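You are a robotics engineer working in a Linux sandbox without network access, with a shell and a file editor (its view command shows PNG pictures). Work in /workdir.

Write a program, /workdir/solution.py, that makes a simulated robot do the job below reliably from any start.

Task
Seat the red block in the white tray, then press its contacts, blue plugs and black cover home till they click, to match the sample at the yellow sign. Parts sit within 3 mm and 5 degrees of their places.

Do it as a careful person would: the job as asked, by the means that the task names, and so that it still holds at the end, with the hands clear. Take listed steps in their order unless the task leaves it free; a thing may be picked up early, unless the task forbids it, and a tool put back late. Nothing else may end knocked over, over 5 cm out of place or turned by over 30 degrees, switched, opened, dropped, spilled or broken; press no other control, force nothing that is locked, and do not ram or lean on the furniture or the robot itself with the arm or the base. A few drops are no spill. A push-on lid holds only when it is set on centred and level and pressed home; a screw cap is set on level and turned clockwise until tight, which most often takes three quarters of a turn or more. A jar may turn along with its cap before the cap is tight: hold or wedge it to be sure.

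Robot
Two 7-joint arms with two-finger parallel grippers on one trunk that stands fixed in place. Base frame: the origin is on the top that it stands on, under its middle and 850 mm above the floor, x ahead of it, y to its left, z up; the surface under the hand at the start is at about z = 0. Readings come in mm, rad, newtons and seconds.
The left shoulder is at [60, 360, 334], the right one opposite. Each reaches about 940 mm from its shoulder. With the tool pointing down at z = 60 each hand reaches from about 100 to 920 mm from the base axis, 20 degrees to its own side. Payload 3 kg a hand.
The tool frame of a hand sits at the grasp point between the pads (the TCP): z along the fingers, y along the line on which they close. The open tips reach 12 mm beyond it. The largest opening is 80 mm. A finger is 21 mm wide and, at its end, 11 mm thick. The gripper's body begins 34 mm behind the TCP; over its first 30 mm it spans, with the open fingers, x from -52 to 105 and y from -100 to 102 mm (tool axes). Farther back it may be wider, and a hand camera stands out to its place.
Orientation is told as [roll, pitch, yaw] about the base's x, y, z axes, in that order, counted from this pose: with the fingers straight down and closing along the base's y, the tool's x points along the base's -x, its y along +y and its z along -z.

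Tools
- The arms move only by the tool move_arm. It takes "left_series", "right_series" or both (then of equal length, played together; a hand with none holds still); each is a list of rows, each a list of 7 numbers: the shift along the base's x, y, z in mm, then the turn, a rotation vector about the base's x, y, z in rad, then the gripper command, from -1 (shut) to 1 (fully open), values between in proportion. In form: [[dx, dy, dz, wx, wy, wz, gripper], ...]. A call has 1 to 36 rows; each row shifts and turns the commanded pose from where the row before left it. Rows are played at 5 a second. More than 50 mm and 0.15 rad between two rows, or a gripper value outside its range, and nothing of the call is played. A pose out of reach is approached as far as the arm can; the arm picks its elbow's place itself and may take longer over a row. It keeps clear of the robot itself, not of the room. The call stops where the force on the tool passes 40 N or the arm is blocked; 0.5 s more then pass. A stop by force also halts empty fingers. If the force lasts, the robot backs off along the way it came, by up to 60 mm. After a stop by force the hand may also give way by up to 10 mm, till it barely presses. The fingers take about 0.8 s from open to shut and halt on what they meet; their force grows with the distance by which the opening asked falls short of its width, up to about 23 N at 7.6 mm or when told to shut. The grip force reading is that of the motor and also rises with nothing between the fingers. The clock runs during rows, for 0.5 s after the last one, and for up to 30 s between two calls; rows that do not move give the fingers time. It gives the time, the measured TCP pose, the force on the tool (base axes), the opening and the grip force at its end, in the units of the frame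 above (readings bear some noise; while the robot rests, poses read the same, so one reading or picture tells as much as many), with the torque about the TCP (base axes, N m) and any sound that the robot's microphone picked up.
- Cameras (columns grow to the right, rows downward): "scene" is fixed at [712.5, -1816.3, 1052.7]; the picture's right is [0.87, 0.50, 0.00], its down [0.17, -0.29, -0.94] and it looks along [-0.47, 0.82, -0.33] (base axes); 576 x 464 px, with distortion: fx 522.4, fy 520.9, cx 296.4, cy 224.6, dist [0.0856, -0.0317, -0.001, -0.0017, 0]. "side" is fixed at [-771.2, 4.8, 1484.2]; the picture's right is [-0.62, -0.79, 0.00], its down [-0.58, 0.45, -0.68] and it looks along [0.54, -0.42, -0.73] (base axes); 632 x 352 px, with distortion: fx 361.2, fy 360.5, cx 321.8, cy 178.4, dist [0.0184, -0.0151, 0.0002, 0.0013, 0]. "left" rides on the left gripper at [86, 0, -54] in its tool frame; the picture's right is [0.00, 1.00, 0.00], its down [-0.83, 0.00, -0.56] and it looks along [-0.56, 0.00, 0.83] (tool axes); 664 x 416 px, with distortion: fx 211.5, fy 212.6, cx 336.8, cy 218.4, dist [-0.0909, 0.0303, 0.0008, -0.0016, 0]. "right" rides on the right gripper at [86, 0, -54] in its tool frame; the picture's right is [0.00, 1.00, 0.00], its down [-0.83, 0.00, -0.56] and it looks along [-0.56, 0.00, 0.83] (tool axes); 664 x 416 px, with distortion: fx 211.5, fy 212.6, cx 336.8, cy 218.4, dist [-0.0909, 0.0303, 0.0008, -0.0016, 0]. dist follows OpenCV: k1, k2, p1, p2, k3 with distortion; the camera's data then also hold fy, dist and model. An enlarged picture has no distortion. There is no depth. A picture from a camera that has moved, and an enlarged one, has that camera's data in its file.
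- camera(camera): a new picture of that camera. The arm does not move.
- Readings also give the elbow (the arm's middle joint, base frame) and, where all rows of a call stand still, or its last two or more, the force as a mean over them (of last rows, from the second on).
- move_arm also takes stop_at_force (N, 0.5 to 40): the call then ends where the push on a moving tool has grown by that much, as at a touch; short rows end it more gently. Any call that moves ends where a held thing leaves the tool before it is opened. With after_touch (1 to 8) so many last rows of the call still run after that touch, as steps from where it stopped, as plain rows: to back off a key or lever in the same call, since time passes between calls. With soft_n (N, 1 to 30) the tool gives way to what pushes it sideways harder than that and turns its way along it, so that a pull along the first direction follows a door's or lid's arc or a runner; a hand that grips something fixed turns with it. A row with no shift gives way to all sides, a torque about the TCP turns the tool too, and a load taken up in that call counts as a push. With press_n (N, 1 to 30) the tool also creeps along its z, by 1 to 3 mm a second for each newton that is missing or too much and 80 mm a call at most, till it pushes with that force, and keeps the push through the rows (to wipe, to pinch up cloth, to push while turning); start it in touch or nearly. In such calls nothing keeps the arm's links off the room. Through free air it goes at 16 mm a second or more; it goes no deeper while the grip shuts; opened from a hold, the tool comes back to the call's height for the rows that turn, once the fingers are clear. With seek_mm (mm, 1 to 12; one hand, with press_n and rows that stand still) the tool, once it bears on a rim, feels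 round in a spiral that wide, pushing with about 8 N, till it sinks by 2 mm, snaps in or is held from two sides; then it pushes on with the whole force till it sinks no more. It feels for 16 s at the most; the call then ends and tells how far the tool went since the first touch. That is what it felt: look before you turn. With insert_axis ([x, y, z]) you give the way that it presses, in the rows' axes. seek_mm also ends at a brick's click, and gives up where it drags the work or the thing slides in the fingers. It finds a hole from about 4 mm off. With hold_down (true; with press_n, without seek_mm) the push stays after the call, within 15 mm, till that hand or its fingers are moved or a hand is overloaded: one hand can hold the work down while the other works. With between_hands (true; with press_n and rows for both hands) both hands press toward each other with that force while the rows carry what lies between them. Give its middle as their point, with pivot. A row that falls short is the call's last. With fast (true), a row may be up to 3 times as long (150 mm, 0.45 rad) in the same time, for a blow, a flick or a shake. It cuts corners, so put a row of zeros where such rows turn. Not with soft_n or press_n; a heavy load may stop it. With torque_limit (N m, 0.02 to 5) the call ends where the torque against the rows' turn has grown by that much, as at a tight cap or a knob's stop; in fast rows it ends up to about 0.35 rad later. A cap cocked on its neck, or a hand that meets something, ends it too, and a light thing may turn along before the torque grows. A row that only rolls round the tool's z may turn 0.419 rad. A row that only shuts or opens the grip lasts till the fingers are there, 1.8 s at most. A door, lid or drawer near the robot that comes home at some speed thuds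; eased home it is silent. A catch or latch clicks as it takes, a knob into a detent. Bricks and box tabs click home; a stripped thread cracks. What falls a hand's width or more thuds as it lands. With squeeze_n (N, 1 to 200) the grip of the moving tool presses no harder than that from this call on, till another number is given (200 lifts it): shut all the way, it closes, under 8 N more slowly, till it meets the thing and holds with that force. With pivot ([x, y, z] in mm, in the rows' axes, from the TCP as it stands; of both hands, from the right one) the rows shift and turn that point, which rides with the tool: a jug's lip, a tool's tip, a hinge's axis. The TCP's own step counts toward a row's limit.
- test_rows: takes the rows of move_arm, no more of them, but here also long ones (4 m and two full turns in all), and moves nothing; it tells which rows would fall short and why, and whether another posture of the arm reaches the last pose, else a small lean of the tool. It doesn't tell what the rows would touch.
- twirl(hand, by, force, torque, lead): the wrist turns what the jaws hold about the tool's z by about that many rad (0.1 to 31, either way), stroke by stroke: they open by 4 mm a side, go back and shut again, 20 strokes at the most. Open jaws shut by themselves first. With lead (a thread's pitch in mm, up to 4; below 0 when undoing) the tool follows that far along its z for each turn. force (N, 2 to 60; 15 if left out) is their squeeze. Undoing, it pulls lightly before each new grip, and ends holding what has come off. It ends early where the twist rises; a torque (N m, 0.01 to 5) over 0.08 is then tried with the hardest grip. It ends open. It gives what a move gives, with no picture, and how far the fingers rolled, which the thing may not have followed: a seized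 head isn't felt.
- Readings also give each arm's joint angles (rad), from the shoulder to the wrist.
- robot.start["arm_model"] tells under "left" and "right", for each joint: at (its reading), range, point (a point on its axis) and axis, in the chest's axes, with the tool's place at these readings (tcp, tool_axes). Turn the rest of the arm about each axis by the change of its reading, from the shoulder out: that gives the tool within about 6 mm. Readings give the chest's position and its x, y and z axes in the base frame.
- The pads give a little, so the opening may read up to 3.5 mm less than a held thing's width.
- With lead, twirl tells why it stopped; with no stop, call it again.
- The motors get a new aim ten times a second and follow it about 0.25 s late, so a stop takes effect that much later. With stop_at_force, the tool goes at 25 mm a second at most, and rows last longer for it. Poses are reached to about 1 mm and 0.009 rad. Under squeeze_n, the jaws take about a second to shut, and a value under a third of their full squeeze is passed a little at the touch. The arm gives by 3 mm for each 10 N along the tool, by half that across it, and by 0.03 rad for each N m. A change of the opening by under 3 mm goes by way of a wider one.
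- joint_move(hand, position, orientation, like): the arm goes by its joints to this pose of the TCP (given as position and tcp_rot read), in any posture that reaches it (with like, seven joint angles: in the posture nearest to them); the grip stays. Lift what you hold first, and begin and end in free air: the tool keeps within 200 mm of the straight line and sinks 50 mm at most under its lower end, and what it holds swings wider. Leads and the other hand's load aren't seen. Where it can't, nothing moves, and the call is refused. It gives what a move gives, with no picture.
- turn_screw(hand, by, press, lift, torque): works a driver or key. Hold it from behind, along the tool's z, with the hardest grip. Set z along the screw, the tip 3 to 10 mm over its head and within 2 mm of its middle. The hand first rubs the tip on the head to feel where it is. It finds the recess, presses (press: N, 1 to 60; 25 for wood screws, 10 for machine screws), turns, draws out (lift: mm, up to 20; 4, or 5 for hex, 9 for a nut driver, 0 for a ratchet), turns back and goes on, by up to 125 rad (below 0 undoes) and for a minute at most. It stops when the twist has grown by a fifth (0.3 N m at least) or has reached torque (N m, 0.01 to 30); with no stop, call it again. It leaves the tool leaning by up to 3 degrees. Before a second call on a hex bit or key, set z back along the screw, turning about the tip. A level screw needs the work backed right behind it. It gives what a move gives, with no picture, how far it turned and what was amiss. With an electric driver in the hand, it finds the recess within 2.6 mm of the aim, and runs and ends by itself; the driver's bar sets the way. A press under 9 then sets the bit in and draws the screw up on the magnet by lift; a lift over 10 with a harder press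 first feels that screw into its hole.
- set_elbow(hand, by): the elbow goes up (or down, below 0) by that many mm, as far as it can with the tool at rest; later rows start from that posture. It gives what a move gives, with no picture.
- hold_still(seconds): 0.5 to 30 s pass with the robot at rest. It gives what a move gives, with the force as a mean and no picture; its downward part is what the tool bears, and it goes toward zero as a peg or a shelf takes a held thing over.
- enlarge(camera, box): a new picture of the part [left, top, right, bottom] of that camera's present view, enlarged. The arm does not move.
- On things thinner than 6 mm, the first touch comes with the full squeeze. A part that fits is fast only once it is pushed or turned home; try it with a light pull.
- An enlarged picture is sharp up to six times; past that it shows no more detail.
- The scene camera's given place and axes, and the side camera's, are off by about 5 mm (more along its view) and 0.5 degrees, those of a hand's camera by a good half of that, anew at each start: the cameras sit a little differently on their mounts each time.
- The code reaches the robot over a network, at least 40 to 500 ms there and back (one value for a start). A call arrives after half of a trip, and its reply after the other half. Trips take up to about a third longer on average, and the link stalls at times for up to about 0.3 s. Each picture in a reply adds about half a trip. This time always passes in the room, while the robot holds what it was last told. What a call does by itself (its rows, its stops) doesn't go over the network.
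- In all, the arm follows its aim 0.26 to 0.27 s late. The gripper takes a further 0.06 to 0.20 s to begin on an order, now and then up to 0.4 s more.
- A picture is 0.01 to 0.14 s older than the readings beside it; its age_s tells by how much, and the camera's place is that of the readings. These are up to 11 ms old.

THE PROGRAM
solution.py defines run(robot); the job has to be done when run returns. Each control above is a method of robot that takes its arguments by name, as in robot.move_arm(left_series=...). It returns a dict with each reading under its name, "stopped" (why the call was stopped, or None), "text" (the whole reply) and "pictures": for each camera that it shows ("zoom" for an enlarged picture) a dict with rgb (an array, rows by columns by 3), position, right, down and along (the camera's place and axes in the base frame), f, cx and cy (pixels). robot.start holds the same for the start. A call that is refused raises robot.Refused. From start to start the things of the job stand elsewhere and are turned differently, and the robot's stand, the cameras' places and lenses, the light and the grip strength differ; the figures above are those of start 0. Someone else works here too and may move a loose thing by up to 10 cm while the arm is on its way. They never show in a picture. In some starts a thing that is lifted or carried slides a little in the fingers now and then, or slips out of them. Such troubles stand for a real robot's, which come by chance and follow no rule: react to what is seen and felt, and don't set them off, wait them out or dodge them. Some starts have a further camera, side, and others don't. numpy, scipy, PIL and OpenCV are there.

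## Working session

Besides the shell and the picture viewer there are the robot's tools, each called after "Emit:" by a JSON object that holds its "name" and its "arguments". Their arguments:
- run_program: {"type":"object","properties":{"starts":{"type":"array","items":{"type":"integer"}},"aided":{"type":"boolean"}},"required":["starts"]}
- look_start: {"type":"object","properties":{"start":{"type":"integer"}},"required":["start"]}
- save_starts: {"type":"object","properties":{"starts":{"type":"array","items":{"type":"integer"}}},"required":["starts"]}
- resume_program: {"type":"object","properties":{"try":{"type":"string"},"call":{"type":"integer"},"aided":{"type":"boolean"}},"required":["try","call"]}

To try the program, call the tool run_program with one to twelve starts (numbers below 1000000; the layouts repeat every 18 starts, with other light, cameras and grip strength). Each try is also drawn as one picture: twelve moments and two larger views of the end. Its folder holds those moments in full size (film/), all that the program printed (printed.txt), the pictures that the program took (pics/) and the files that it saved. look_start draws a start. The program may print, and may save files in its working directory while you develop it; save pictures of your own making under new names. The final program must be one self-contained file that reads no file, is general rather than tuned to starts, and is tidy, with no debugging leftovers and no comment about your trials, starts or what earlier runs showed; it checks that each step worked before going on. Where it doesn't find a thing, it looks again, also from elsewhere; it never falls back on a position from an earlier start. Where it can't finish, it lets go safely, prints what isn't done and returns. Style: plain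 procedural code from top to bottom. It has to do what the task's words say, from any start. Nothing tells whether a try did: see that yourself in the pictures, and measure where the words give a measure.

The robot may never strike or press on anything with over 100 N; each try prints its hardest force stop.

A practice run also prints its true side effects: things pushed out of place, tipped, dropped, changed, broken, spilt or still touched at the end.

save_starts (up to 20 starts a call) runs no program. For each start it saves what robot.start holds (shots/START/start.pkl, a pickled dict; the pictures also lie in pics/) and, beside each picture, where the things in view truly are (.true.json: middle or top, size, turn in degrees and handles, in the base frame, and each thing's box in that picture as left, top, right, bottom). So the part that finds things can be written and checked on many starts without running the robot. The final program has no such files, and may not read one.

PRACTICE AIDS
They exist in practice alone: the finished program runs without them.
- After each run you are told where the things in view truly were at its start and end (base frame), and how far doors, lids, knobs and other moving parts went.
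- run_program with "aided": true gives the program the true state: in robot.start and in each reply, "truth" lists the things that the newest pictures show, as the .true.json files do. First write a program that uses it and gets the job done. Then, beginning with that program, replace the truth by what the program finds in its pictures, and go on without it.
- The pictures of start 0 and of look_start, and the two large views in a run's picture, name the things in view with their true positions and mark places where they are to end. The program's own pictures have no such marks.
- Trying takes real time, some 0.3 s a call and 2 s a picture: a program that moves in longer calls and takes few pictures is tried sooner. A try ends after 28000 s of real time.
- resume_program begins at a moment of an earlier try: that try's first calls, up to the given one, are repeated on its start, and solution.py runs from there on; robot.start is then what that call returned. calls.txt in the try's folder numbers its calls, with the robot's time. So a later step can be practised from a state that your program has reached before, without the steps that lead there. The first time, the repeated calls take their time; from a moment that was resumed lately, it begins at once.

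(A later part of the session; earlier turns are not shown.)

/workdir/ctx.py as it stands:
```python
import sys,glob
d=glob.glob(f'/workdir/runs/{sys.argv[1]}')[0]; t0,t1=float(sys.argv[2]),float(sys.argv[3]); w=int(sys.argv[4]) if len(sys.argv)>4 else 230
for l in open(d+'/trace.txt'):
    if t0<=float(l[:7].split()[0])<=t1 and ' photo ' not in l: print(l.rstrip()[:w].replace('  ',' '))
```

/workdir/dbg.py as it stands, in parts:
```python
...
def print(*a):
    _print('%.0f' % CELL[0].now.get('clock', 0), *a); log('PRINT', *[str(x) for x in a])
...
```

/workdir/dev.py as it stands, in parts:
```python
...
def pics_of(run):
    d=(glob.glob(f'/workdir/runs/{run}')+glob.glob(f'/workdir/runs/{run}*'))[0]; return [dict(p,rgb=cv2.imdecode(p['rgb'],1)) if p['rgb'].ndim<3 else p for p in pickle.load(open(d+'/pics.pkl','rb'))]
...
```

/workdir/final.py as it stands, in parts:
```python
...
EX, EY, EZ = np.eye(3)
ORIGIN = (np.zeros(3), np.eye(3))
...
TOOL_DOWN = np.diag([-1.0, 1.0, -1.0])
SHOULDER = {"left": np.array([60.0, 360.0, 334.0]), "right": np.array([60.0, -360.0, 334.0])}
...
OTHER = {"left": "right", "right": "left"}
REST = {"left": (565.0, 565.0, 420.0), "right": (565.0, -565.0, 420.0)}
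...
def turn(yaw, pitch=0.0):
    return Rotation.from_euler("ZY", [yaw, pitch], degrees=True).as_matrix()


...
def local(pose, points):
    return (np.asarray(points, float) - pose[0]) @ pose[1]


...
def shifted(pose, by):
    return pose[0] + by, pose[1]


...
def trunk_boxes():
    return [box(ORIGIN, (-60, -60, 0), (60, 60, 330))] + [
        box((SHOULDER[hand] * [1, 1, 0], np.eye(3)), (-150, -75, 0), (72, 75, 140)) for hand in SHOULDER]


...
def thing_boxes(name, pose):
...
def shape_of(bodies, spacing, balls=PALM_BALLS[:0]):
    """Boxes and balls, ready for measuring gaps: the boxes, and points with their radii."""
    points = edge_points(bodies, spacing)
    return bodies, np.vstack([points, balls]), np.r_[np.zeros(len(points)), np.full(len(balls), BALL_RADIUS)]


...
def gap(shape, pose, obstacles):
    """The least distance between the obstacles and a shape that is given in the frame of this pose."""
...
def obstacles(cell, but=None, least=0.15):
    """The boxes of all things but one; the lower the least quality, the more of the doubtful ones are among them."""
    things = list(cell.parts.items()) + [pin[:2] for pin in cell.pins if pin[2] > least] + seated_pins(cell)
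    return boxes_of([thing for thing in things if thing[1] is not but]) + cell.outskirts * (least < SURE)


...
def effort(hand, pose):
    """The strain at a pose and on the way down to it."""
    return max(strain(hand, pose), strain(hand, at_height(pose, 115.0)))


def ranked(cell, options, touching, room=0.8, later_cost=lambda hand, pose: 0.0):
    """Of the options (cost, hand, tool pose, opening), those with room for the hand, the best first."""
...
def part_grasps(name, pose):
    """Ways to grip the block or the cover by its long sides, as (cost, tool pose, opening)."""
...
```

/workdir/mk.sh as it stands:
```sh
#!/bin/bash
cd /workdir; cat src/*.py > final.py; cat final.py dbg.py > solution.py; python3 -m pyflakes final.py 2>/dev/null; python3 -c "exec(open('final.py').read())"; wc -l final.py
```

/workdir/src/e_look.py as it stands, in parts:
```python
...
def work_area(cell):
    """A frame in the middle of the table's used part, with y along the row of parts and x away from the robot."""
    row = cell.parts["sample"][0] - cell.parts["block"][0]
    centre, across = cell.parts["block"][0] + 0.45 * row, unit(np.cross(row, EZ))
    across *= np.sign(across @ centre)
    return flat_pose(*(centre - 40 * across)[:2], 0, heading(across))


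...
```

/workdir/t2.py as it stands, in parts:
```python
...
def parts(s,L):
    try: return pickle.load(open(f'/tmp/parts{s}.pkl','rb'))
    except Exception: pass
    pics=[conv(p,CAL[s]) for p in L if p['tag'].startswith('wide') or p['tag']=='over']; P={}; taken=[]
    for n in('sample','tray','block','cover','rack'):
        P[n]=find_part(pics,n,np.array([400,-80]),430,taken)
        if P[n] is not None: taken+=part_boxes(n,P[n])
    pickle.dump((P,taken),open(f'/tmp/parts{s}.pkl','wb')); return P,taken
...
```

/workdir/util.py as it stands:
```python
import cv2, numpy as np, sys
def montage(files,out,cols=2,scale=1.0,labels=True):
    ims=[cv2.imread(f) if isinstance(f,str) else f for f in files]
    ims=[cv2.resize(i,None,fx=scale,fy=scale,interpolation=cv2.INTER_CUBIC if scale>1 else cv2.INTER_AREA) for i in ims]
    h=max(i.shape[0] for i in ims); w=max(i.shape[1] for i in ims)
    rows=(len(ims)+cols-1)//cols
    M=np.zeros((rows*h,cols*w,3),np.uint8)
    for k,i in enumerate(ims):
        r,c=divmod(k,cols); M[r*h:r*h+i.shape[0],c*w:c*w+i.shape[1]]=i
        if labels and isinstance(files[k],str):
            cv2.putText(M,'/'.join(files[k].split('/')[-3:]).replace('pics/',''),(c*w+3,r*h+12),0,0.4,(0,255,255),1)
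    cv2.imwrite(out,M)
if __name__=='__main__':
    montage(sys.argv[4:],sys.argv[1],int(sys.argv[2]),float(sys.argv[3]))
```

```bash
cd /workdir && ./mk.sh && cp -r src src_037
```

```text
1713 final.py
```

Emit:
{"name": "run_program", "arguments": {"starts": [604,5004,608,609,610,611,613,614,615,616,617,618], "aided": true}}

```text
start 604: the program ran to its end; ended at 489 s after 267 calls; force stops 0; side effects: none; picture: runs/037_start604/film.png
truly, at the start (base frame, mm): white tray middle [486.0, 23.0, 12.0], turned -143.0 degrees; red block middle [578.0, -119.0, 12.0], turned 100.0 degrees; silver contact middle [425.0, -163.0, 21.0], turned 67.0 degrees; gold contact middle [346.0, -13.0, 25.0], turned 135.0 degrees; silver contact middle [414.0, -81.0, 25.0], turned 135.0 degrees; blue plug middle [407.0, 55.0, 19.0], turned 84.0 degrees; silver contact middle [328.0, -112.0, 21.0], turned 160.0 degrees; silver contact middle [308.0, -50.0, 21.0], turned 41.0 degrees; gold contact middle [435.0, 79.0, 21.0], turned -137.0 degrees; black cover middle [363.0, 144.0, 10.0], turned -126.0 degrees; hopper lid middle [539.0, -470.0, 140.0], turned to -0.0 degrees (shut 0.0, open 112.0); backlight button middle [653.0, -455.0, 34.0], slid to -0.0 (shut 0.0, open 4.0); straight pin middle [451.0, -572.0, 110.0], turned 21.0 degrees; straight pin middle [439.0, -568.0, 110.0], turned 63.0 degrees; contact rack middle [357.0, -25.0, 10.0], turned 135.0 degrees
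truly, at the end (base frame, mm): white tray middle [486.0, 23.0, 12.0], turned -143.0 degrees; red block middle [486.0, 23.0, 27.0], turned -143.0 degrees; silver contact middle [469.0, 25.0, 44.0], turned 79.0 degrees; gold contact middle [464.0, -10.0, 44.0], turned 22.0 degrees; silver contact middle [509.0, 55.0, 44.0], turned 142.0 degrees; blue plug middle [524.0, 35.0, 42.0], turned -143.0 degrees; blue plug middle [449.0, 10.0, 42.0], turned 44.0 degrees; silver contact middle [504.0, 20.0, 44.0], turned -163.0 degrees; silver contact middle [484.0, 5.0, 44.0], turned 33.0 degrees; gold contact middle [489.0, 40.0, 44.0], turned 94.0 degrees; black cover middle [486.0, 23.0, 40.0], turned -143.0 degrees; hopper lid middle [539.0, -470.0, 140.0], turned to -0.0 degrees (shut 0.0, open 112.0); backlight button middle [653.0, -455.0, 34.0], slid to -0.0 (shut 0.0, open 4.0)
truly, parts that move: hopper lid turns from 0 (shut) to 112 (open) degrees: -0 at the start, -0 to -0 on the way, -0 at the end; backlight button slides from 0 (shut) to 4 (open) mm: -0 at the start, -0 to -0 on the way, -0 at the end
489 Done.
real 1183 cpu 132 pics 61 clicks 9

start 5004: the program ran to its end; ended at 750 s after 396 calls; force stops 0; side effects: none; picture: runs/037_start5004/film.png
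truly, at the start (base frame, mm): white tray middle [415.0, 71.0, 12.0], turned -27.0 degrees; red block middle [563.0, -60.0, 12.0], turned -141.0 degrees; silver contact middle [505.0, -178.0, 21.0], turned 174.0 degrees; gold contact middle [323.0, -94.0, 21.0], turned 111.0 degrees; silver contact middle [414.0, -81.0, 25.0], turned 135.0 degrees; blue plug middle [254.0, 2.0, 19.0], turned -114.0 degrees; blue plug middle [207.0, 88.0, 19.0], turned 80.0 degrees; silver contact middle [478.0, -161.0, 21.0], turned 143.0 degrees; silver contact middle [401.0, -129.0, 21.0], turned 100.0 degrees; gold contact middle [254.0, 98.0, 21.0], turned -19.0 degrees; black cover middle [306.0, 226.0, 10.0], turned -55.0 degrees; hopper lid middle [539.0, -470.0, 140.0], turned to -0.0 degrees (shut 0.0, open 112.0); backlight button middle [653.0, -455.0, 34.0], slid to -0.0 (shut 0.0, open 4.0); contact rack middle [357.0, -25.0, 10.0], turned 135.0 degrees
truly, at the end (base frame, mm): white tray middle [415.0, 71.0, 12.0], turned -27.0 degrees; red block middle [414.0, 71.0, 27.0], turned -27.0 degrees; silver contact middle [409.0, 88.0, 44.0], turned 111.0 degrees; gold contact middle [454.0, 65.0, 44.0], turned 133.0 degrees; silver contact middle [420.0, 54.0, 44.0], turned -102.0 degrees; blue plug middle [442.0, 43.0, 42.0], turned -144.0 degrees; blue plug middle [386.0, 99.0, 42.0], turned 53.0 degrees; silver contact middle [375.0, 77.0, 44.0], turned 152.0 degrees; silver contact middle [431.0, 76.0, 44.0], turned 109.0 degrees; gold contact middle [398.0, 65.0, 44.0], turned -14.0 degrees; black cover middle [240.0, 296.0, 10.0], turned -54.0 degrees; hopper lid middle [539.0, -470.0, 140.0], turned to -0.0 degrees (shut 0.0, open 112.0); backlight button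 middle [653.0, -455.0, 34.0], slid to -0.0 (shut 0.0, open 4.0)
truly, parts that move: hopper lid turns from 0 (shut) to 112 (open) degrees: -0 at the start, -0 to -0 on the way, -0 at the end; backlight button slides from 0 (shut) to 4 (open) mm: -0 at the start, -0 to -0 on the way, -0 at the end
178 moving the cover aside: it is no longer where it was
480 cover: there was no room to take it
504 cover: there was no room to take it
527 cover: there was no room to take it
551 cover: there was no room to take it
575 cover: there was no room to take it
599 cover: there was no room to take it
625 cover: there was no room to take it
650 cover: there was no room to take it
672 cover: there was no room to take it
698 cover: there was no room to take it
722 cover: there was no room to take it
748 cover: there was no room to take it
748 Not done: cover
real 1549 cpu 269 pics 84 clicks 8

start 608: the program ran to its end; ended at 431 s after 272 calls; force stops 0; side effects: none; picture: runs/037_start608/film.png
truly, at the start (base frame, mm): white tray middle [464.0, 42.0, 12.0], turned 137.0 degrees; red block middle [555.0, -94.0, 12.0], turned -110.0 degrees; silver contact middle [341.0, -140.0, 21.0], turned 87.0 degrees; gold contact middle [415.0, -9.0, 21.0], turned -32.0 degrees; silver contact middle [344.0, -70.0, 21.0], turned -154.0 degrees; blue plug middle [225.0, -9.0, 19.0], turned 134.0 degrees; blue plug middle [195.0, 62.0, 19.0], turned -113.0 degrees; silver contact middle [445.0, -52.0, 21.0], turned -72.0 degrees; silver contact middle [293.0, -60.0, 21.0], turned 60.0 degrees; gold contact middle [375.0, 26.0, 21.0], turned -24.0 degrees; black cover middle [337.0, 136.0, 10.0], turned -61.0 degrees; hopper lid middle [539.0, -470.0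, 140.0], turned to -0.0 degrees (shut 0.0, open 112.0); contact rack middle [357.0, -25.0, 10.0], turned 135.0 degrees
truly, at the end (base frame, mm): white tray middle [464.0, 42.0, 12.0], turned 137.0 degrees; red block middle [464.0, 42.0, 27.0], turned 137.0 degrees; silver contact middle [465.0, 25.0, 44.0], turned -12.0 degrees; gold contact middle [428.0, 59.0, 44.0], turned 45.0 degrees; silver contact middle [447.0, 42.0, 44.0], turned -107.0 degrees; blue plug middle [483.0, 8.0, 42.0], turned 151.0 degrees; blue plug middle [445.0, 77.0, 42.0], turned -144.0 degrees; silver contact middle [500.0, 26.0, 44.0], turned -69.0 degrees; silver contact middle [464.0, 60.0, 44.0], turned 107.0 degrees; gold contact middle [482.0, 43.0, 44.0], turned 72.0 degrees; black cover middle [464.0, 42.0, 40.0], turned -42.0 degrees; hopper lid middle [539.0, -470.0, 140.0], turned to -0.0 degrees (shut 0.0, open 112.0); backlight button middle [653.0, -455.0, 34.0], slid to -0.0 (shut 0.0, open 4.0)
truly, parts that move: hopper lid turns from 0 (shut) to 112 (open) degrees: -0 at the start, -0 to -0 on the way, -0 at the end; backlight button slides from 0 (shut) to 4 (open) mm: -0 at the start, -0 to -0 on the way, -0 at the end
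431 Done.
real 1078 cpu 131 pics 62 clicks 9

start 609: the program ran to its end; ended at 478 s after 281 calls; force stops 0; side effects: none; picture: runs/037_start609/film.png
truly, at the start (base frame, mm): white tray middle [456.0, 52.0, 12.0], turned 140.0 degrees; red block middle [578.0, -87.0, 12.0], turned -147.0 degrees; silver contact middle [461.0, -178.0, 21.0], turned -90.0 degrees; gold contact middle [289.0, -31.0, 6.0], turned 125.0 degrees; silver contact middle [545.0, -36.0, 21.0], turned 41.0 degrees; blue plug middle [319.0, -58.0, 19.0], turned -55.0 degrees; silver contact middle [391.0, -59.0, 25.0], turned 135.0 degrees; silver contact middle [322.0, 98.0, 21.0], turned -61.0 degrees; gold contact middle [483.0, -68.0, 21.0], turned -89.0 degrees; black cover middle [345.0, 172.0, 10.0], turned -59.0 degrees; contact rack middle [357.0, -25.0, 10.0], turned 135.0 degrees; hopper lid middle [539.0, -470.0, 140.0], turned to -0.0 degrees (shut 0.0, open 112.0)
truly, at the end (base frame, mm): white tray middle [456.0, 52.0, 12.0], turned 140.0 degrees; red block middle [456.0, 52.0, 27.0], turned 140.0 degrees; silver contact middle [493.0, 37.0, 44.0], turned -70.0 degrees; gold contact middle [419.0, 67.0, 44.0], turned 84.0 degrees; silver contact middle [439.0, 51.0, 44.0], turned 46.0 degrees; blue plug middle [436.0, 86.0, 42.0], turned 0.0 degrees; blue plug middle [477.0, 18.0, 42.0], turned 135.0 degrees; silver contact middle [458.0, 34.0, 44.0], turned 65.0 degrees; silver contact middle [455.0, 70.0, 44.0], turned -70.0 degrees; gold contact middle [474.0, 53.0, 44.0], turned 6.0 degrees; black cover middle [456.0, 52.0, 40.0], turned -41.0 degrees; hopper lid middle [539.0, -470.0, 140.0], turned to -0.0 degrees (shut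 0.0, open 112.0); backlight button middle [653.0, -455.0, 34.0], slid to -0.0 (shut 0.0, open 4.0)
truly, parts that move: hopper lid turns from 0 (shut) to 112 (open) degrees: -0 at the start, -0 to -0 on the way, -0 at the end; backlight button slides from 0 (shut) to 4 (open) mm: -0 at the start, -0 to -0 on the way, -0 at the end
478 Done.
real 1119 cpu 132 pics 63 clicks 9

start 610: the program ran to its end; ended at 485 s after 267 calls; force stops 0; side effects: none; picture: runs/037_start610/film.png
truly, at the start (base frame, mm): white tray middle [483.0, 66.0, 12.0], turned 50.0 degrees; red block middle [599.0, -35.0, 12.0], turned -157.0 degrees; silver contact middle [508.0, -125.0, 21.0], turned 49.0 degrees; gold contact middle [381.0, 22.0, 25.0], turned 135.0 degrees; silver contact middle [435.0, -89.0, 21.0], turned 163.0 degrees; blue plug middle [414.0, 105.0, 19.0], turned 21.0 degrees; blue plug middle [301.0, 75.0, 23.0], turned 111.0 degrees; silver contact middle [525.0, -3.0, 21.0], turned 51.0 degrees; silver contact middle [372.0, -28.0, 21.0], turned -1.0 degrees; gold contact middle [461.0, 164.0, 21.0], turned 15.0 degrees; black cover middle [341.0, 226.0, 10.0], turned -49.0 degrees; hopper lid middle [574.0, -434.0, 140.0], turned to -0.0 degrees (shut 0.0, open 112.0); bent pin middle [455.0, -521.0, 110.0], turned 45.0 degrees; straight pin middle [486.0, -536.0, 110.0], turned 21.0 degrees; straight pin middle [474.0, -532.0, 110.0], turned 63.0 degrees; straight pin middle [466.0, -536.0, 110.0], turned 72.0 degrees
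truly, at the end (base frame, mm): white tray middle [483.0, 66.0, 12.0], turned 50.0 degrees; red block middle [483.0, 67.0, 27.0], turned 50.0 degrees; silver contact middle [469.0, 30.0, 44.0], turned 69.0 degrees; gold contact middle [485.0, 49.0, 44.0], turned 125.0 degrees; silver contact middle [501.0, 69.0, 44.0], turned 169.0 degrees; blue plug middle [450.0, 46.0, 42.0], turned 72.0 degrees; blue plug middle [517.0, 88.0, 42.0], turned 85.0 degrees; silver contact middle [466.0, 65.0, 44.0], turned 70.0 degrees; silver contact middle [482.0, 85.0, 44.0], turned -41.0 degrees; gold contact middle [497.0, 104.0, 44.0], turned 5.0 degrees; black cover middle [483.0, 67.0, 40.0], turned -130.0 degrees; hopper lid middle [574.0, -434.0, 140.0], turned to -0.0 degrees (shut 0.0, open 112.0)
truly, parts that move: hopper lid turns from 0 (shut) to 112 (open) degrees: -0 at the start, -0 to -0 on the way, -0 at the end
485 Done.
real 1123 cpu 128 pics 60 clicks 9

start 611: the program ran to its end; ended at 515 s after 267 calls; force stops 0; side effects: none; picture: runs/037_start611/film.png
truly, at the start (base frame, mm): white tray middle [477.0, -71.0, 12.0], turned 135.0 degrees; red block middle [632.0, -219.0, 12.0], turned -179.0 degrees; silver contact middle [485.0, -210.0, 21.0], turned -84.0 degrees; gold contact middle [386.0, -201.0, 21.0], turned -110.0 degrees; silver contact middle [473.0, -159.0, 21.0], turned 44.0 degrees; blue plug middle [198.0, 10.0, 19.0], turned 18.0 degrees; blue plug middle [275.0, 51.0, 19.0], turned 22.0 degrees; silver contact middle [340.0, -159.0, 21.0], turned -148.0 degrees; silver contact middle [421.0, -112.0, 21.0], turned 25.0 degrees; gold contact middle [385.0, -76.0, 21.0], turned 132.0 degrees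; black cover middle [378.0, 21.0, 10.0], turned -146.0 degrees; hopper lid middle [539.0, -540.0, 140.0], turned to -0.0 degrees (shut 0.0, open 112.0); backlight button middle [653.0, -526.0, 34.0], slid to -0.0 (shut 0.0, open 4.0); bent pin middle [419.0, -627.0, 110.0], turned 45.0 degrees; straight pin middle [451.0, -642.0, 110.0], turned 21.0 degrees; straight pin middle [439.0, -638.0, 110.0], turned 63.0 degrees
truly, at the end (base frame, mm): white tray middle [477.0, -71.0, 12.0], turned 135.0 degrees; red block middle [477.0, -71.0, 27.0], turned 135.0 degrees; silver contact middle [477.0, -53.0, 44.0], turned 26.0 degrees; gold contact middle [495.0, -71.0, 44.0], turned -115.0 degrees; silver contact middle [512.0, -88.0, 44.0], turned 43.0 degrees; blue plug middle [495.0, -106.0, 42.0], turned -27.0 degrees; blue plug middle [459.0, -35.0, 42.0], turned 9.0 degrees; silver contact middle [477.0, -88.0, 44.0], turned 138.0 degrees; silver contact middle [459.0, -71.0, 44.0], turned 72.0 degrees; gold contact middle [441.0, -53.0, 44.0], turned -140.0 degrees; black cover middle [477.0, -71.0, 40.0], turned -45.0 degrees; hopper lid middle [539.0, -540.0, 140.0], turned to -0.0 degrees (shut 0.0, open 112.0); backlight button middle [653.0, -526.0, 34.0], slid to -0.0 (shut 0.0, open 4.0)
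truly, parts that move: hopper lid turns from 0 (shut) to 112 (open) degrees: -0 at the start, -0 to -0 on the way, -0 at the end; backlight button slides from 0 (shut) to 4 (open) mm: -0 at the start, -0 to -0 on the way, -0 at the end
515 Done.
real 1155 cpu 130 pics 61 clicks 9

start 613: the program ran to its end; ended at 415 s after 261 calls; force stops 0; side effects: none; picture: runs/037_start613/film.png
truly, at the start (base frame, mm): white tray middle [491.0, -1.0, 12.0], turned 114.0 degrees; red block middle [571.0, -137.0, 12.0], turned -131.0 degrees; silver contact middle [436.0, -154.0, 21.0], turned -136.0 degrees; gold contact middle [388.0, 56.0, 21.0], turned -79.0 degrees; silver contact middle [283.0, -126.0, 21.0], turned 35.0 degrees; blue plug middle [264.0, 0.0, 19.0], turned -1.0 degrees; silver contact middle [379.0, -122.0, 21.0], turned 56.0 degrees; silver contact middle [310.0, -26.0, 21.0], turned 38.0 degrees; gold contact middle [331.0, 66.0, 21.0], turned -34.0 degrees; black cover middle [332.0, 140.0, 10.0], turned -135.0 degrees; hopper lid middle [539.0, -470.0, 140.0], turned to -0.0 degrees (shut 0.0, open 112.0); backlight button middle [653.0, -455.0, 34.0], slid to -0.0 (shut 0.0, open 4.0); contact rack middle [357.0, -25.0, 10.0], turned 135.0 degrees
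truly, at the end (base frame, mm): white tray middle [491.0, -1.0, 12.0], turned 114.0 degrees; red block middle [491.0, -1.0, 27.0], turned 114.0 degrees; silver contact middle [498.0, 16.0, 44.0], turned -126.0 degrees; gold contact middle [465.0, 28.0, 44.0], turned -70.0 degrees; silver contact middle [518.0, -30.0, 44.0], turned 30.0 degrees; blue plug middle [487.0, 39.0, 42.0], turned -65.0 degrees; blue plug middle [496.0, -40.0, 42.0], turned -17.0 degrees; silver contact middle [475.0, 6.0, 44.0], turned 80.0 degrees; silver contact middle [485.0, -17.0, 44.0], turned 14.0 degrees; gold contact middle [508.0, -7.0, 44.0], turned -53.0 degrees; black cover middle [491.0, -1.0, 40.0], turned -65.0 degrees; hopper lid middle [539.0, -470.0, 140.0], turned to -0.0 degrees (shut 0.0, open 112.0); backlight button middle [653.0, -455.0, 34.0], slid to -0.0 (shut 0.0, open 4.0)
truly, parts that move: hopper lid turns from 0 (shut) to 112 (open) degrees: -0 at the start, -0 to -0 on the way, -0 at the end; backlight button slides from 0 (shut) to 4 (open) mm: -0 at the start, -0 to -0 on the way, -0 at the end
415 Done.
real 1035 cpu 130 pics 61 clicks 9

start 614: the program ran to its end; ended at 506 s after 283 calls; force stops 0; side effects: none; picture: runs/037_start614/film.png
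truly, at the start (base frame, mm): white tray middle [450.0, 45.0, 12.0], turned -54.0 degrees; red block middle [592.0, -177.0, 12.0], turned -95.0 degrees; silver contact middle [528.0, -90.0, 21.0], turned -160.0 degrees; gold contact middle [356.0, -89.0, 21.0], turned 135.0 degrees; silver contact middle [364.0, 23.0, 21.0], turned 28.0 degrees; silver contact middle [447.0, -168.0, 21.0], turned -50.0 degrees; silver contact middle [407.0, -145.0, 21.0], turned -12.0 degrees; black cover middle [336.0, 127.0, 10.0], turned -133.0 degrees; hopper lid middle [539.0, -470.0, 140.0], turned to -0.0 degrees (shut 0.0, open 112.0); backlight button middle [653.0, -455.0, 34.0], slid to -0.0 (shut 0.0, open 4.0)
truly, at the end (base frame, mm): white tray middle [450.0, 45.0, 12.0], turned -54.0 degrees; red block middle [450.0, 45.0, 27.0], turned -54.0 degrees; silver contact middle [453.0, 62.0, 44.0], turned 137.0 degrees; gold contact middle [482.0, 22.0, 44.0], turned -130.0 degrees; silver contact middle [468.0, 42.0, 44.0], turned 77.0 degrees; blue plug middle [462.0, 7.0, 42.0], turned -170.0 degrees; blue plug middle [438.0, 83.0, 42.0], turned -171.0 degrees; silver contact middle [418.0, 68.0, 44.0], turned -35.0 degrees; silver contact middle [447.0, 27.0, 44.0], turned 7.0 degrees; gold contact middle [433.0, 48.0, 44.0], turned 153.0 degrees; black cover middle [450.0, 45.0, 40.0], turned -54.0 degrees; hopper lid middle [539.0, -470.0, 140.0], turned to -0.0 degrees (shut 0.0, open 112.0); backlight button middle [653.0, -455.0, 34.0], slid to -0.0 (shut 0.0, open 4.0)
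truly, parts that move: hopper lid turns from 0 (shut) to 112 (open) degrees: -0 at the start, -0 to -0 on the way, -0 at the end; backlight button slides from 0 (shut) to 4 (open) mm: -0 at the start, -0 to -0 on the way, -0 at the end
506 Done.
real 1155 cpu 137 pics 64 clicks 9

start 615: the program ran to its end; ended at 523 s after 278 calls; force stops 0; side effects: none; picture: runs/037_start615/film.png
truly, at the start (base frame, mm): white tray middle [448.0, 63.0, 12.0], turned 141.0 degrees; red block middle [569.0, -93.0, 12.0], turned 81.0 degrees; silver contact middle [371.0, -142.0, 21.0], turned 174.0 degrees; gold contact middle [504.0, -35.0, 21.0], turned -54.0 degrees; silver contact middle [454.0, -44.0, 21.0], turned -135.0 degrees; blue plug middle [290.0, 56.0, 19.0], turned -87.0 degrees; blue plug middle [333.0, 198.0, 19.0], turned 163.0 degrees; silver contact middle [407.0, -162.0, 21.0], turned 88.0 degrees; silver contact middle [222.0, -30.0, 21.0], turned -116.0 degrees; gold contact middle [373.0, -80.0, 24.0], turned -155.0 degrees; black cover middle [348.0, 129.0, 10.0], turned -135.0 degrees; hopper lid middle [539.0, -470.0, 140.0], turned to -0.0 degrees (shut 0.0, open 112.0); contact rack middle [397.0, -72.0, 10.0], turned 138.0 degrees; backlight button middle [653.0, -455.0, 34.0], slid to -0.0 (shut 0.0, open 4.0)
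truly, at the end (base frame, mm): white tray middle [448.0, 63.0, 12.0], turned 141.0 degrees; red block middle [449.0, 63.0, 27.0], turned 141.0 degrees; silver contact middle [451.0, 46.0, 44.0], turned 122.0 degrees; gold contact middle [466.0, 65.0, 44.0], turned 25.0 degrees; silver contact middle [486.0, 50.0, 44.0], turned -129.0 degrees; blue plug middle [427.0, 97.0, 42.0], turned -158.0 degrees; blue plug middle [470.0, 30.0, 42.0], turned 124.0 degrees; silver contact middle [431.0, 62.0, 44.0], turned 153.0 degrees; silver contact middle [447.0, 81.0, 44.0], turned -127.0 degrees; gold contact middle [412.0, 77.0, 44.0], turned -155.0 degrees; black cover middle [449.0, 63.0, 40.0], turned -39.0 degrees; hopper lid middle [539.0, -470.0, 140.0], turned to -0.0 degrees (shut 0.0, open 112.0); backlight button middle [653.0, -455.0, 34.0], slid to -0.0 (shut 0.0, open 4.0)
truly, parts that move: hopper lid turns from 0 (shut) to 112 (open) degrees: -0 at the start, -0 to -0 on the way, -0 at the end; backlight button slides from 0 (shut) to 4 (open) mm: -0 at the start, -0 to -0 on the way, -0 at the end
523 Done.
real 1150 cpu 138 pics 64 clicks 9

start 616: the program ran to its end; ended at 511 s after 292 calls; force stops 0; side effects: none; picture: runs/037_start616/film.png
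truly, at the start (base frame, mm): white tray middle [350.0, -232.0, 12.0], turned 167.0 degrees; red block middle [346.0, -447.0, 12.0], turned 77.0 degrees; silver contact middle [250.0, -343.0, 21.0], turned -62.0 degrees; silver contact middle [394.0, -351.0, 21.0], turned -26.0 degrees; blue plug middle [194.0, -92.0, 19.0], turned 66.0 degrees; blue plug middle [170.0, -12.0, 19.0], turned -164.0 degrees; silver contact middle [176.0, -261.0, 21.0], turned 126.0 degrees; silver contact middle [183.0, -163.0, 6.0], turned -94.0 degrees; gold contact middle [267.0, -115.0, 21.0], turned 86.0 degrees; black cover middle [362.0, -63.0, 10.0], turned 27.0 degrees; hopper lid middle [49.0, -613.0, 140.0], turned to -0.0 degrees (shut 0.0, open 112.0); contact rack middle [235.0, -170.0, 10.0], turned 90.0 degrees
truly, at the end (base frame, mm): white tray middle [350.0, -232.0, 12.0], turned 167.0 degrees; red block middle [351.0, -233.0, 27.0], turned 167.0 degrees; silver contact middle [336.0, -242.0, 44.0], turned 1.0 degrees; gold contact middle [366.0, -223.0, 44.0], turned -47.0 degrees; silver contact middle [360.0, -248.0, 44.0], turned 83.0 degrees; blue plug middle [317.0, -212.0, 42.0], turned 170.0 degrees; blue plug middle [385.0, -253.0, 42.0], turned 109.0 degrees; silver contact middle [390.0, -229.0, 44.0], turned 159.0 degrees; silver contact middle [341.0, -218.0, 44.0], turned -130.0 degrees; gold contact middle [311.0, -237.0, 44.0], turned 73.0 degrees; black cover middle [351.0, -233.0, 40.0], turned -13.0 degrees; hand press ram middle [470.0, 820.0, 153.0], slid to 0.0 (shut 0.0, open 22.0)
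truly, parts that move: hopper lid turns from 0 (shut) to 112 (open) degrees: -0 at the start, -0 to -0 on the way, -0 at the end; steel stud slides from 0 (shut) to 6 (open) mm: 0 at the start, 0 to 0 on the way, 0 at the end; hand press lever turns from 0 (shut) to 72 (open) degrees: -0 at the start, -0 to -0 on the way, -0 at the end; hand press ram slides from 0 (shut) to 22 (open) mm: 0 at the start, 0 to 0 on the way, 0 at the end
511 Done.
real 1186 cpu 139 pics 64 clicks 9

start 617: the program ran to its end; ended at 526 s after 319 calls; force stops 0; side effects: none; picture: runs/037_start617/film.png
truly, at the start (base frame, mm): white tray middle [465.0, 61.0, 12.0], turned 132.0 degrees; red block middle [574.0, -87.0, 12.0], turned 4.0 degrees; silver contact middle [358.0, -185.0, 21.0], turned 128.0 degrees; gold contact middle [392.0, 32.0, 21.0], turned -87.0 degrees; silver contact middle [438.0, -13.0, 21.0], turned -102.0 degrees; blue plug middle [254.0, -81.0, 19.0], turned -124.0 degrees; silver contact middle [377.0, -134.0, 21.0], turned -173.0 degrees; gold contact middle [357.0, 56.0, 21.0], turned -123.0 degrees; black cover middle [343.0, 138.0, 10.0], turned -124.0 degrees; hopper lid middle [539.0, -470.0, 140.0], turned to -0.0 degrees (shut 0.0, open 112.0); bent pin middle [419.0, -556.0, 110.0], turned 45.0 degrees; straight pin middle [451.0, -572.0, 110.0], turned 21.0 degrees; straight pin middle [415.0, -567.0, 110.0], turned 100.0 degrees; straight pin middle [434.0, -581.0, 110.0], turned -177.0 degrees; straight pin middle [408.0, -572.0, 110.0], turned 100.0 degrees; straight pin middle [434.0, -584.0, 110.0], turned -180.0 degrees
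truly, at the end (base frame, mm): white tray middle [465.0, 61.0, 12.0], turned 132.0 degrees; red block middle [465.0, 62.0, 27.0], turned 132.0 degrees; silver contact middle [500.0, 42.0, 44.0], turned 142.0 degrees; gold contact middle [431.0, 81.0, 44.0], turned -120.0 degrees; silver contact middle [466.0, 79.0, 44.0], turned -45.0 degrees; blue plug middle [481.0, 25.0, 42.0], turned -142.0 degrees; blue plug middle [449.0, 98.0, 42.0], turned 85.0 degrees; silver contact middle [447.0, 62.0, 44.0], turned 128.0 degrees; silver contact middle [464.0, 44.0, 44.0], turned 121.0 degrees; gold contact middle [483.0, 61.0, 44.0], turned -37.0 degrees; black cover middle [465.0, 62.0, 40.0], turned -48.0 degrees; hopper lid middle [539.0, -470.0, 140.0], turned to -0.0 degrees (shut 0.0, open 112.0); backlight button middle [653.0, -455.0, 34.0], slid to -0.0 (shut 0.0, open 4.0)
truly, parts that move: hopper lid turns from 0 (shut) to 112 (open) degrees: -0 at the start, -0 to -0 on the way, -0 at the end; backlight button slides from 0 (shut) to 4 (open) mm: -0 at the start, -0 to -0 on the way, -0 at the end
169 moving the cover aside: it is no longer where it was
206 moving the cover aside: the fingers did not get down to it
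526 Done.
real 1264 cpu 175 pics 77 clicks 9

start 618: the program ran to its end; ended at 520 s after 304 calls; force stops 0; side effects: none; picture: runs/037_start618/film.png
truly, at the start (base frame, mm): white tray middle [434.0, 26.0, 12.0], turned 134.0 degrees; red block middle [558.0, -118.0, 12.0], turned -121.0 degrees; silver contact middle [432.0, -179.0, 21.0], turned -151.0 degrees; silver contact middle [356.0, -174.0, 21.0], turned 145.0 degrees; silver contact middle [516.0, -56.0, 21.0], turned -82.0 degrees; gold contact middle [334.0, -85.0, 21.0], turned 11.0 degrees; black cover middle [338.0, 121.0, 10.0], turned -125.0 degrees; hopper lid middle [539.0, -470.0, 140.0], turned to -0.0 degrees (shut 0.0, open 112.0); contact rack middle [357.0, -25.0, 10.0], turned 135.0 degrees; backlight button middle [653.0, -455.0, 34.0], slid to -0.0 (shut 0.0, open 4.0); straight pin middle [451.0, -572.0, 110.0], turned 21.0 degrees; straight pin middle [434.0, -581.0, 110.0], turned -177.0 degrees; straight pin middle [434.0, -584.0, 110.0], turned -180.0 degrees; straight pin middle [424.0, -592.0, 110.0], turned 158.0 degrees; straight pin middle [423.0, -600.0, 110.0], turned 179.0 degrees
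truly, at the end (base frame, mm): white tray middle [434.0, 26.0, 12.0], turned 134.0 degrees; red block middle [435.0, 26.0, 27.0], turned 134.0 degrees; silver contact middle [435.0, 44.0, 44.0], turned -122.0 degrees; gold contact middle [452.0, 26.0, 44.0], turned -87.0 degrees; silver contact middle [434.0, 9.0, 44.0], turned -60.0 degrees; blue plug middle [418.0, 62.0, 42.0], turned 105.0 degrees; blue plug middle [452.0, -9.0, 42.0], turned 13.0 degrees; silver contact middle [417.0, 27.0, 44.0], turned -169.0 degrees; silver contact middle [470.0, 8.0, 44.0], turned -72.0 degrees; gold contact middle [400.0, 45.0, 44.0], turned 28.0 degrees; black cover middle [435.0, 26.0, 40.0], turned -46.0 degrees; hopper lid middle [539.0, -470.0, 140.0], turned to -0.0 degrees (shut 0.0, open 112.0); backlight button middle [653.0, -455.0, 34.0], slid to -0.0 (shut 0.0, open 4.0)
truly, parts that move: hopper lid turns from 0 (shut) to 112 (open) degrees: -0 at the start, -0 to -0 on the way, -0 at the end; backlight button slides from 0 (shut) to 4 (open) mm: -0 at the start, -0 to -0 on the way, -0 at the end
488 cover: it did not go over the pins
520 Done.
real 1218 cpu 135 pics 68 clicks 9
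```

```bash
cd /workdir && grep -l leant runs/037*/trace.txt; python3 ctx.py 037_start5004 150 215 200 | grep -v noway | head -60; python3 ctx.py 037_start5004 452 505 260 | head -50
```

```text
 151.1  play r 5 <445.2 123.0 162.1|153.2 -0.1 -0.2> err [ 0.4 -0.5 0. ] F [0.4 0.6 0. ] w 58.70 e-97 [ 263. -260. 568.]
 152.8  play r 3 <392.0 16.2 160.8|153.2 -0.1 -0.4> err [ 1.3 -0.2 -1.3] F [0.2 0.4 0.4] w 58.70 e-60 [ 190. -304. 630.]
 152.8 == clear_cover real 389 cpu 57
 157.4  play r 5 <302.2 167.4 141.8|171.8 0.1 0.1> err [-0.  0.9 -0. ] F [ 0.9 -0.7 -0.3] w 58.70 e-113 [ 241. -236. 575.]
 159.2  play r 3 <318.8 284.5 142.0|171.8 -0.1 0.4> err [-0.5 -0.8 0.2] F [-0.7 0.5 -0.6] w 58.70 e-105 [ 254. -158. 503.]
 159.2 best_part [pic22,pic23] cover <305.8 227.0 -0.7|124.7 0.0 0.0> 0.84
 159.2 find_pins [pic22,pic23] s[344.1 272.2 21.1  3.4]:0.20 s[327.5 292.8  1.8 93.5]:0.23 s[271.4 196.2  5.  91.3]:0.12 s[329.4 245.7 20.9  3.3]:0.10
 166.6 elbow -105.29 -> -44.88 [ 197.9 -137.2 527. ] None
 172.9  play r 26 <564.3 -566.1 419.9|22.9 0.0 -0.1> err [-0.7 -1.1 -0.1] F [-0.7 -0.1 0.5] w 58.70 e-5 [ 117. -389. 654.]
 178.1  play l 17 <333.5 185.9 62.2|-55.0 15.0 0.3> err [-0.5 -0.4 0.2] F [ 0.4 -0.5 0. ] w 67.90 e9 [167. 302. 638.]
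 178.1 grasp cover <305.8 227.0 -0.7|124.7 0.0 0.0> [left,<329.7 192.5 18.7|-55.3 15.0 -0.0>] 68
 178.1 PRINT moving the cover aside: it is no longer where it was
 178.1 == clear_cover real 438 cpu 66
 178.1 == search_patch [305.8 227.  -0.7] real 438 cpu 66
 182.0  play l 12 <378.2 103.9 210.9|-124.8 17.9 0.1> err [-0.5 0.7 0. ] F [0.1 0.6 0.2] w 67.90 e-21 [ 60. 333. 658.]
 184.7  play l 4 <293.7 225.6 226.6|-124.5 4.7 0.2> err [ 0.4 1.1 -1. ] F [0.1 0.4 0.3] w 67.90 e111 [-22. 535. 599.]
 187.1  play l 6 <248.6 127.6 197.1|-124.7 33.2 0.0> err [0.6 0.4 0.5] F [0.5 0.1 0.6] w 67.90 e7 [ 44. 390. 661.]
 187.1 find_part [pic25,pic26,pic27] cover <239.5 297.6 -0.5|125.6 -0.0 0.0> 0.71
 187.1 find_pins [pic25,pic26,pic27] g[251.4 99.7 21.4  0.9]:0.63 s[262.5 121.5 21.7  5.4]:0.20 s[283.4 338.4  1.5 95. ]:0.20 s[341. 278.7  2.2 91.6]:0.16 s[250.5 358.6 21.  6.9]:0.15 s[
 187.1 == seat_pin 0 silver real 479 cpu 75
 199.2  play l 8 <430.7 -125.5 140.1|-125.2 0.2 -0.2> err [ 0.3 -1.5 -0.2] F [-0.2 0.1 -0.3] w 67.90 e-5 [182. 191. 582.]
 200.9  play l 3 <339.0 -132.0 140.7|-125.1 0.2 0.2> err [0.4 0.8 0.4] F [0.5 0.4 0.1] w 67.90 e3 [152. 204. 604.]
 200.9 find_pins [pic28,pic29] s[ 504.2 -179.8  20.8  0.6]:0.47 s[ 477. -161.6  20.9  2.2]:0.45
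 208.7  play l 9 <476.9 -161.4 63.0|-75.1 -0.1 -0.3> err [ 0.8 -0.8 0.1] F [-0.7 -0.1 0.6] w 22.30 e-24 [210. 133. 514.]
 208.7 grasp silver <477.5 -162.2 -0.1|0.0 -1.5 -1.7> [left,<476.8 -161.5 33.9|-75.0 0.0 -0.0>] 22
 211.2  play l 4 4.0 <477.2 -160.8 33.9|-75.1 -0.1 -0.3> err [-0.4 0.5 -0. ] F [ 0.5 -0.1 0.5] w 22.30 e-23 [219. 126. 497.]
 212.4  play l 1 <477.2 -160.8 33.9|-75.1 -0.1 -0.3> err [-0.2 0.3 -0. ] F [0. 0.3 0. ] w 7.00 e-23 [219. 126. 497.]
 212.4 closed <-0.8 0.0 34.4|-0.0 0.1 -0.0> 7.00
 456.7  play r 19 <564.3 -566.0 418.9|23.1 -0.1 0.3> err [-0.7 -1. -1.1] F [-0.2 -0.9 0.2] w 12.90 e77 [ 156. -316. 642.]
 461.2  play l 14 <343.9 200.6 139.1|-109.4 0.3 -0.5> err [-0.4 -0.9 -2.4] F [ 0.2 0.1 -0.3] w 12.60 e44 [ 83. 398. 659.]
 466.2  play l 19 <346.5 203.9 141.5|26.0 0.1 0.0> err [-0.3 -1.7 0. ] F [ 0.6 -0.6 0. ] w 12.60 e7 [ 64. 366. 660.]
 466.2 best_part [pic60,pic61] cover <239.7 297.4 -1.1|125.8 -0.0 0.0> 0.76
 466.2 find_pins [pic60,pic61] s[281.8 340.5 -0.5 86. ]:0.27 s[297.1 330.8 21.  2.4]:0.20 s[270. 246.  7.  83.4]:0.14
 475.1  play l 14 <564.8 564.8 421.1|-23.2 0.0 -0.3> err [-0.2 -0.2 1.1] F [-0.3 0.4 -0.1] w 12.60 e13 [117. 397. 653.]
 475.1 unwind right [1.304, 0.281, -1.82, 1.899, 0.283, 1.325, -1.0]
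 476.0  play r 1 <564.3 -566.0 418.8|23.1 0.0 0.2> err [-0.4 -0.6 -0.8] F [ 0.2 -0.7 0.4] w 12.90 e77 [ 156. -316. 642.]
 479.9 unwound joint [-0.278, -0.052, -0.108, 1.904, -0.003, 1.295, -0.785] None
 479.9  noway r <219.5 325.4 62.0|125.8 -15.0 0.0> strain 0.61 n33 right hand would fall short: row 31, 32, 33 (row 31: the arm would meet the robot's body; short by 22.0 mm and 0.0 rad; no clear posture reaches the last pose from here; it does with the tool 
 479.9  noway r <225.7 316.9 62.0|125.8 -0.0 0.0> strain 0.68 n33 right hand would fall short: row 29, 31, 32, 33 (row 29: the arm would meet the other arm; short by 9.0 mm and 0.017 rad; no clear posture reaches the last pose from here; it does with the tool
 479.9  noway r <228.3 313.3 62.0|125.8 15.0 0.0> strain 0.80 n33 right hand would fall short: row 28, 31 (row 28: the arm would meet the other arm; short by 33.0 mm and 0.052 rad; no clear posture reaches the last pose from here; it does with the tool turned
 479.9  noway r <231.8 308.5 62.0|125.8 28.0 0.0> strain 0.93 n33 right hand would fall short: row 27, 28 (row 27: the arm would meet the other arm; short by 42.0 mm and 0.07 rad; no clear posture reaches the last pose from here; it does with the tool turned 
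 479.9 == push_out cover <239.7 297.4 -1.1|125.8 -0.0 0.0> real 1107 cpu 146
 479.9 PRINT cover: there was no room to take it
 479.9 == seat_cover real 1110 cpu 148
 488.7  play l 14 <343.0 201.0 140.5|-109.3 -0.2 0.1> err [-1.2 -0.1 -0.4] F [-0.6 -0.3 -0.3] w 12.60 e33 [ 75. 390. 655.]
 493.7  play l 19 <347.4 204.3 139.7|26.2 0.0 -0.1> err [ 0.6 -0.9 -1.2] F [-0.2 0.2 -0.5] w 12.60 e-3 [ 59. 357. 661.]
 493.7 best_part [pic62,pic63] cover <239.8 297.2 -1.0|125.8 -0.0 0.0> 0.75
 493.7 find_pins [pic62,pic63] s[300.2 327.3 21.  5.4]:0.22 s[270.4 347.  21.1  3.5]:0.14
 503.6  play l 14 <566.0 565.2 420.5|-23.2 -0.1 -0.3> err [1. 0.2 0.5] F [ 0.  0.3 -0.2] w 12.60 e11 [117. 395. 655.]
 503.6  noway r <219.6 325.2 62.0|125.8 -15.0 0.0> strain 0.61 n33 right hand would fall short: row 31, 32, 33 (row 31: the arm would meet the robot's body; short by 22.0 mm and 0.0 rad; no clear posture reaches the last pose from here; it does with the tool 
 503.6  noway r <225.7 316.7 62.0|125.8 -0.0 0.0> strain 0.68 n33 right hand would fall short: row 31, 32, 33 (row 31: the arm would meet the robot's body; short by 24.0 mm and 0.0 rad; no clear posture reaches the last pose from here; it does with the tool t
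 503.6  noway r <228.4 313.0 62.0|125.8 15.0 0.0> strain 0.80 n33 right hand would fall short: row 28 (row 28: the arm would meet the other arm; short by 44.0 mm and 0.07 rad; no clear posture reaches the last pose from here; it does with the tool turned by [
 503.6  noway r <231.8 308.3 62.0|125.8 28.0 0.0> strain 0.93 n33 right hand would fall short: row 26, 27, 28 (row 26: the arm would meet the other arm; short by 8.0 mm and 0.017 rad; no clear posture reaches the last pose from here; it does with the tool tur
 503.6 == push_out cover <239.8 297.2 -1.0|125.8 -0.0 0.0> real 1147 cpu 156
 503.6 PRINT cover: there was no room to take it
 503.6 == seat_cover real 1149 cpu 158
```

View /workdir/runs/037_start5004/film.png

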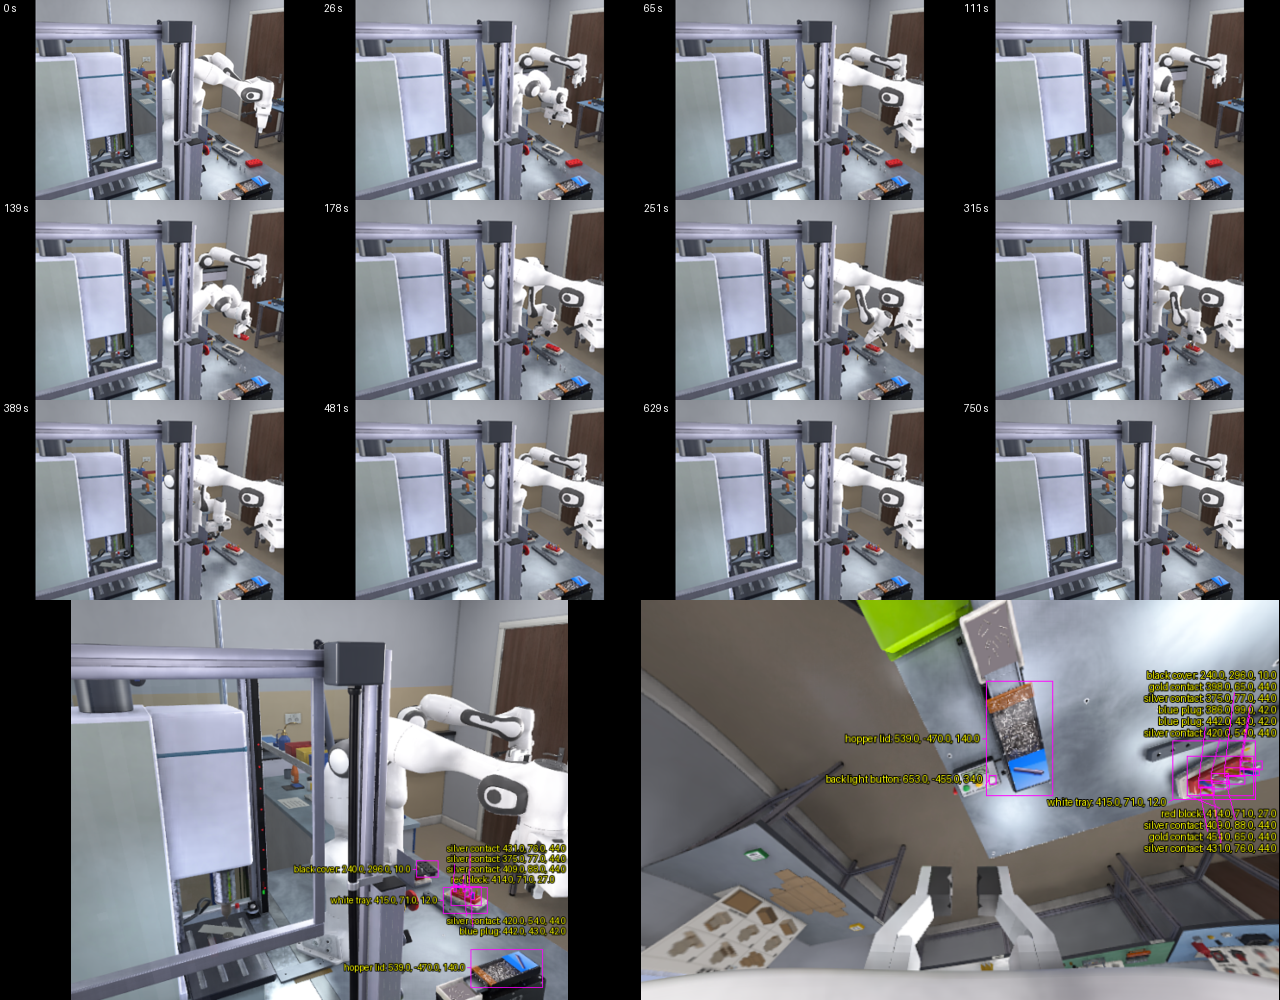

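```bash
cd /workdir && cat > z1.py <<'E'
from dev import *
import os,re
from multiprocessing import Pool
def grasps2(name,pose,rolls):
    for roll in rolls:
        for cost,tool,opening in part_grasps(name,pose):
            if roll==0: yield cost,tool,opening
            elif opening>60:
                R=Rotation.from_rotvec(roll*pose[1][:,0],degrees=True).as_matrix(); t=(tool[0]+abs(np.sin(np.radians(roll)))*30*EZ,R@tool[1])
                yield cost+6,t,opening
def mk(st):
    c=SimpleNamespace(parts=dict(st['parts']),pins=[],seated={},outskirts=[],hand='right',correction={'left':1,'right':1},now={})
    for h in SHOULDER: c.now[h+'_position']=REST[h]; c.now[h+'_tcp_rot']=[0,0,0]
    return c
def feasible(c,pose,rolls):
    c.parts['cover']=pose
    o=[(cost,h,t,op) for cost,t,op in grasps2('cover',pose,rolls) for h in SHOULDER if np.linalg.norm((t[0]-SHOULDER[OTHER[h]])[:2])>215]
    return next(ranked(c,o,pose),None)
def job(d):
    P=pics_of(os.path.basename(d)); st=next(p['state'] for p in P if 'cover' in p['state']['parts'] and 'block' in p['state']['parts'] and p['state']['parts']['block'][0][2]>10)
    c=mk(st); c0=st['parts']['cover']; rng=np.random.default_rng(0); shape=shape_of(thing_boxes('cover',ORIGIN),6.0); out=[]
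    c.area=work_area(SimpleNamespace(parts=next(p['state']['parts'] for p in P if 'block' in p['state']['parts'] and 'sample' in p['state']['parts'])))
    edge=local(c.area,c.parts['sample'][0])[0]+150
    while len(out)<40:
        pose=shifted(c0,turn(rng.uniform(0,360))@EX*rng.uniform(50,100)); c.parts.pop('cover',None)
        if gap(shape,shifted(pose,2*EZ),obstacles(c)+trunk_boxes())<5 or local(c.area,pose[0])[0]>edge: continue
        a=feasible(c,pose,(0,)); b=a or feasible(c,pose,(-10,10)); out.append((bool(a),bool(b),pose[0][:2].round()))
    return d,out
if __name__=='__main__':
    P=pics_of('037_start5004'); st=P[62]['state']; c=mk(st); c.seated=st['seated']; pose=st['parts']['cover']
    for r in ((0,),(-10,10),(-14,14)):
        f=feasible(c,pose,r); print(r,f and (f[0],f[1][0],Rotation.from_matrix(f[1][1]@TOOL_DOWN).as_euler('ZYX',degrees=True),effort(f[0],f[1])))
    seen={}
    for d in sorted(glob.glob('runs/037*')+glob.glob('runs/034*')+glob.glob('runs/032*')): seen[int(d.split('start')[1])%18]=d
    with Pool(2) as pool:
        for d,o in pool.imap(job,[seen[k] for k in sorted(seen)]):
            print(int(d.split('start')[1])%18,'no grasp',sum(not x[0] for x in o),'with roll',sum(not x[1] for x in o),[tuple(map(int,x[2])) for x in o if not x[1]][:8],flush=True)
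E
OMP_NUM_THREADS=1 timeout 570 python3 z1.py
```

```text
(0,) None
(-10, 10) ('right', array([259.01, 270.66,  21.13]), array([125.79,  -0.  ,  10.  ]), np.float64(0.6574275172281339))
(-14, 14) ('right', array([259.01, 270.66,  27.68]), array([125.79,  -0.  ,  14.  ]), np.float64(0.7038194422805516))
0 no grasp 13 with roll 3 [(233, 286), (227, 279), (231, 285)]
1 no grasp 0 with roll 0 []
2 no grasp 2 with roll 1 [(273, 116)]
3 no grasp 9 with roll 3 [(256, 102), (261, 111), (274, 102)]
4 no grasp 0 with roll 0 []
5 no grasp 0 with roll 0 []
6 no grasp 0 with roll 0 []
7 no grasp 0 with roll 0 []
8 no grasp 5 with roll 0 []
9 no grasp 3 with roll 3 [(308, 260), (303, 269), (303, 262)]
10 no grasp 0 with roll 0 []
11 no grasp 3 with roll 3 [(272, 118), (263, 109), (277, 119)]
12 no grasp 0 with roll 0 []
```

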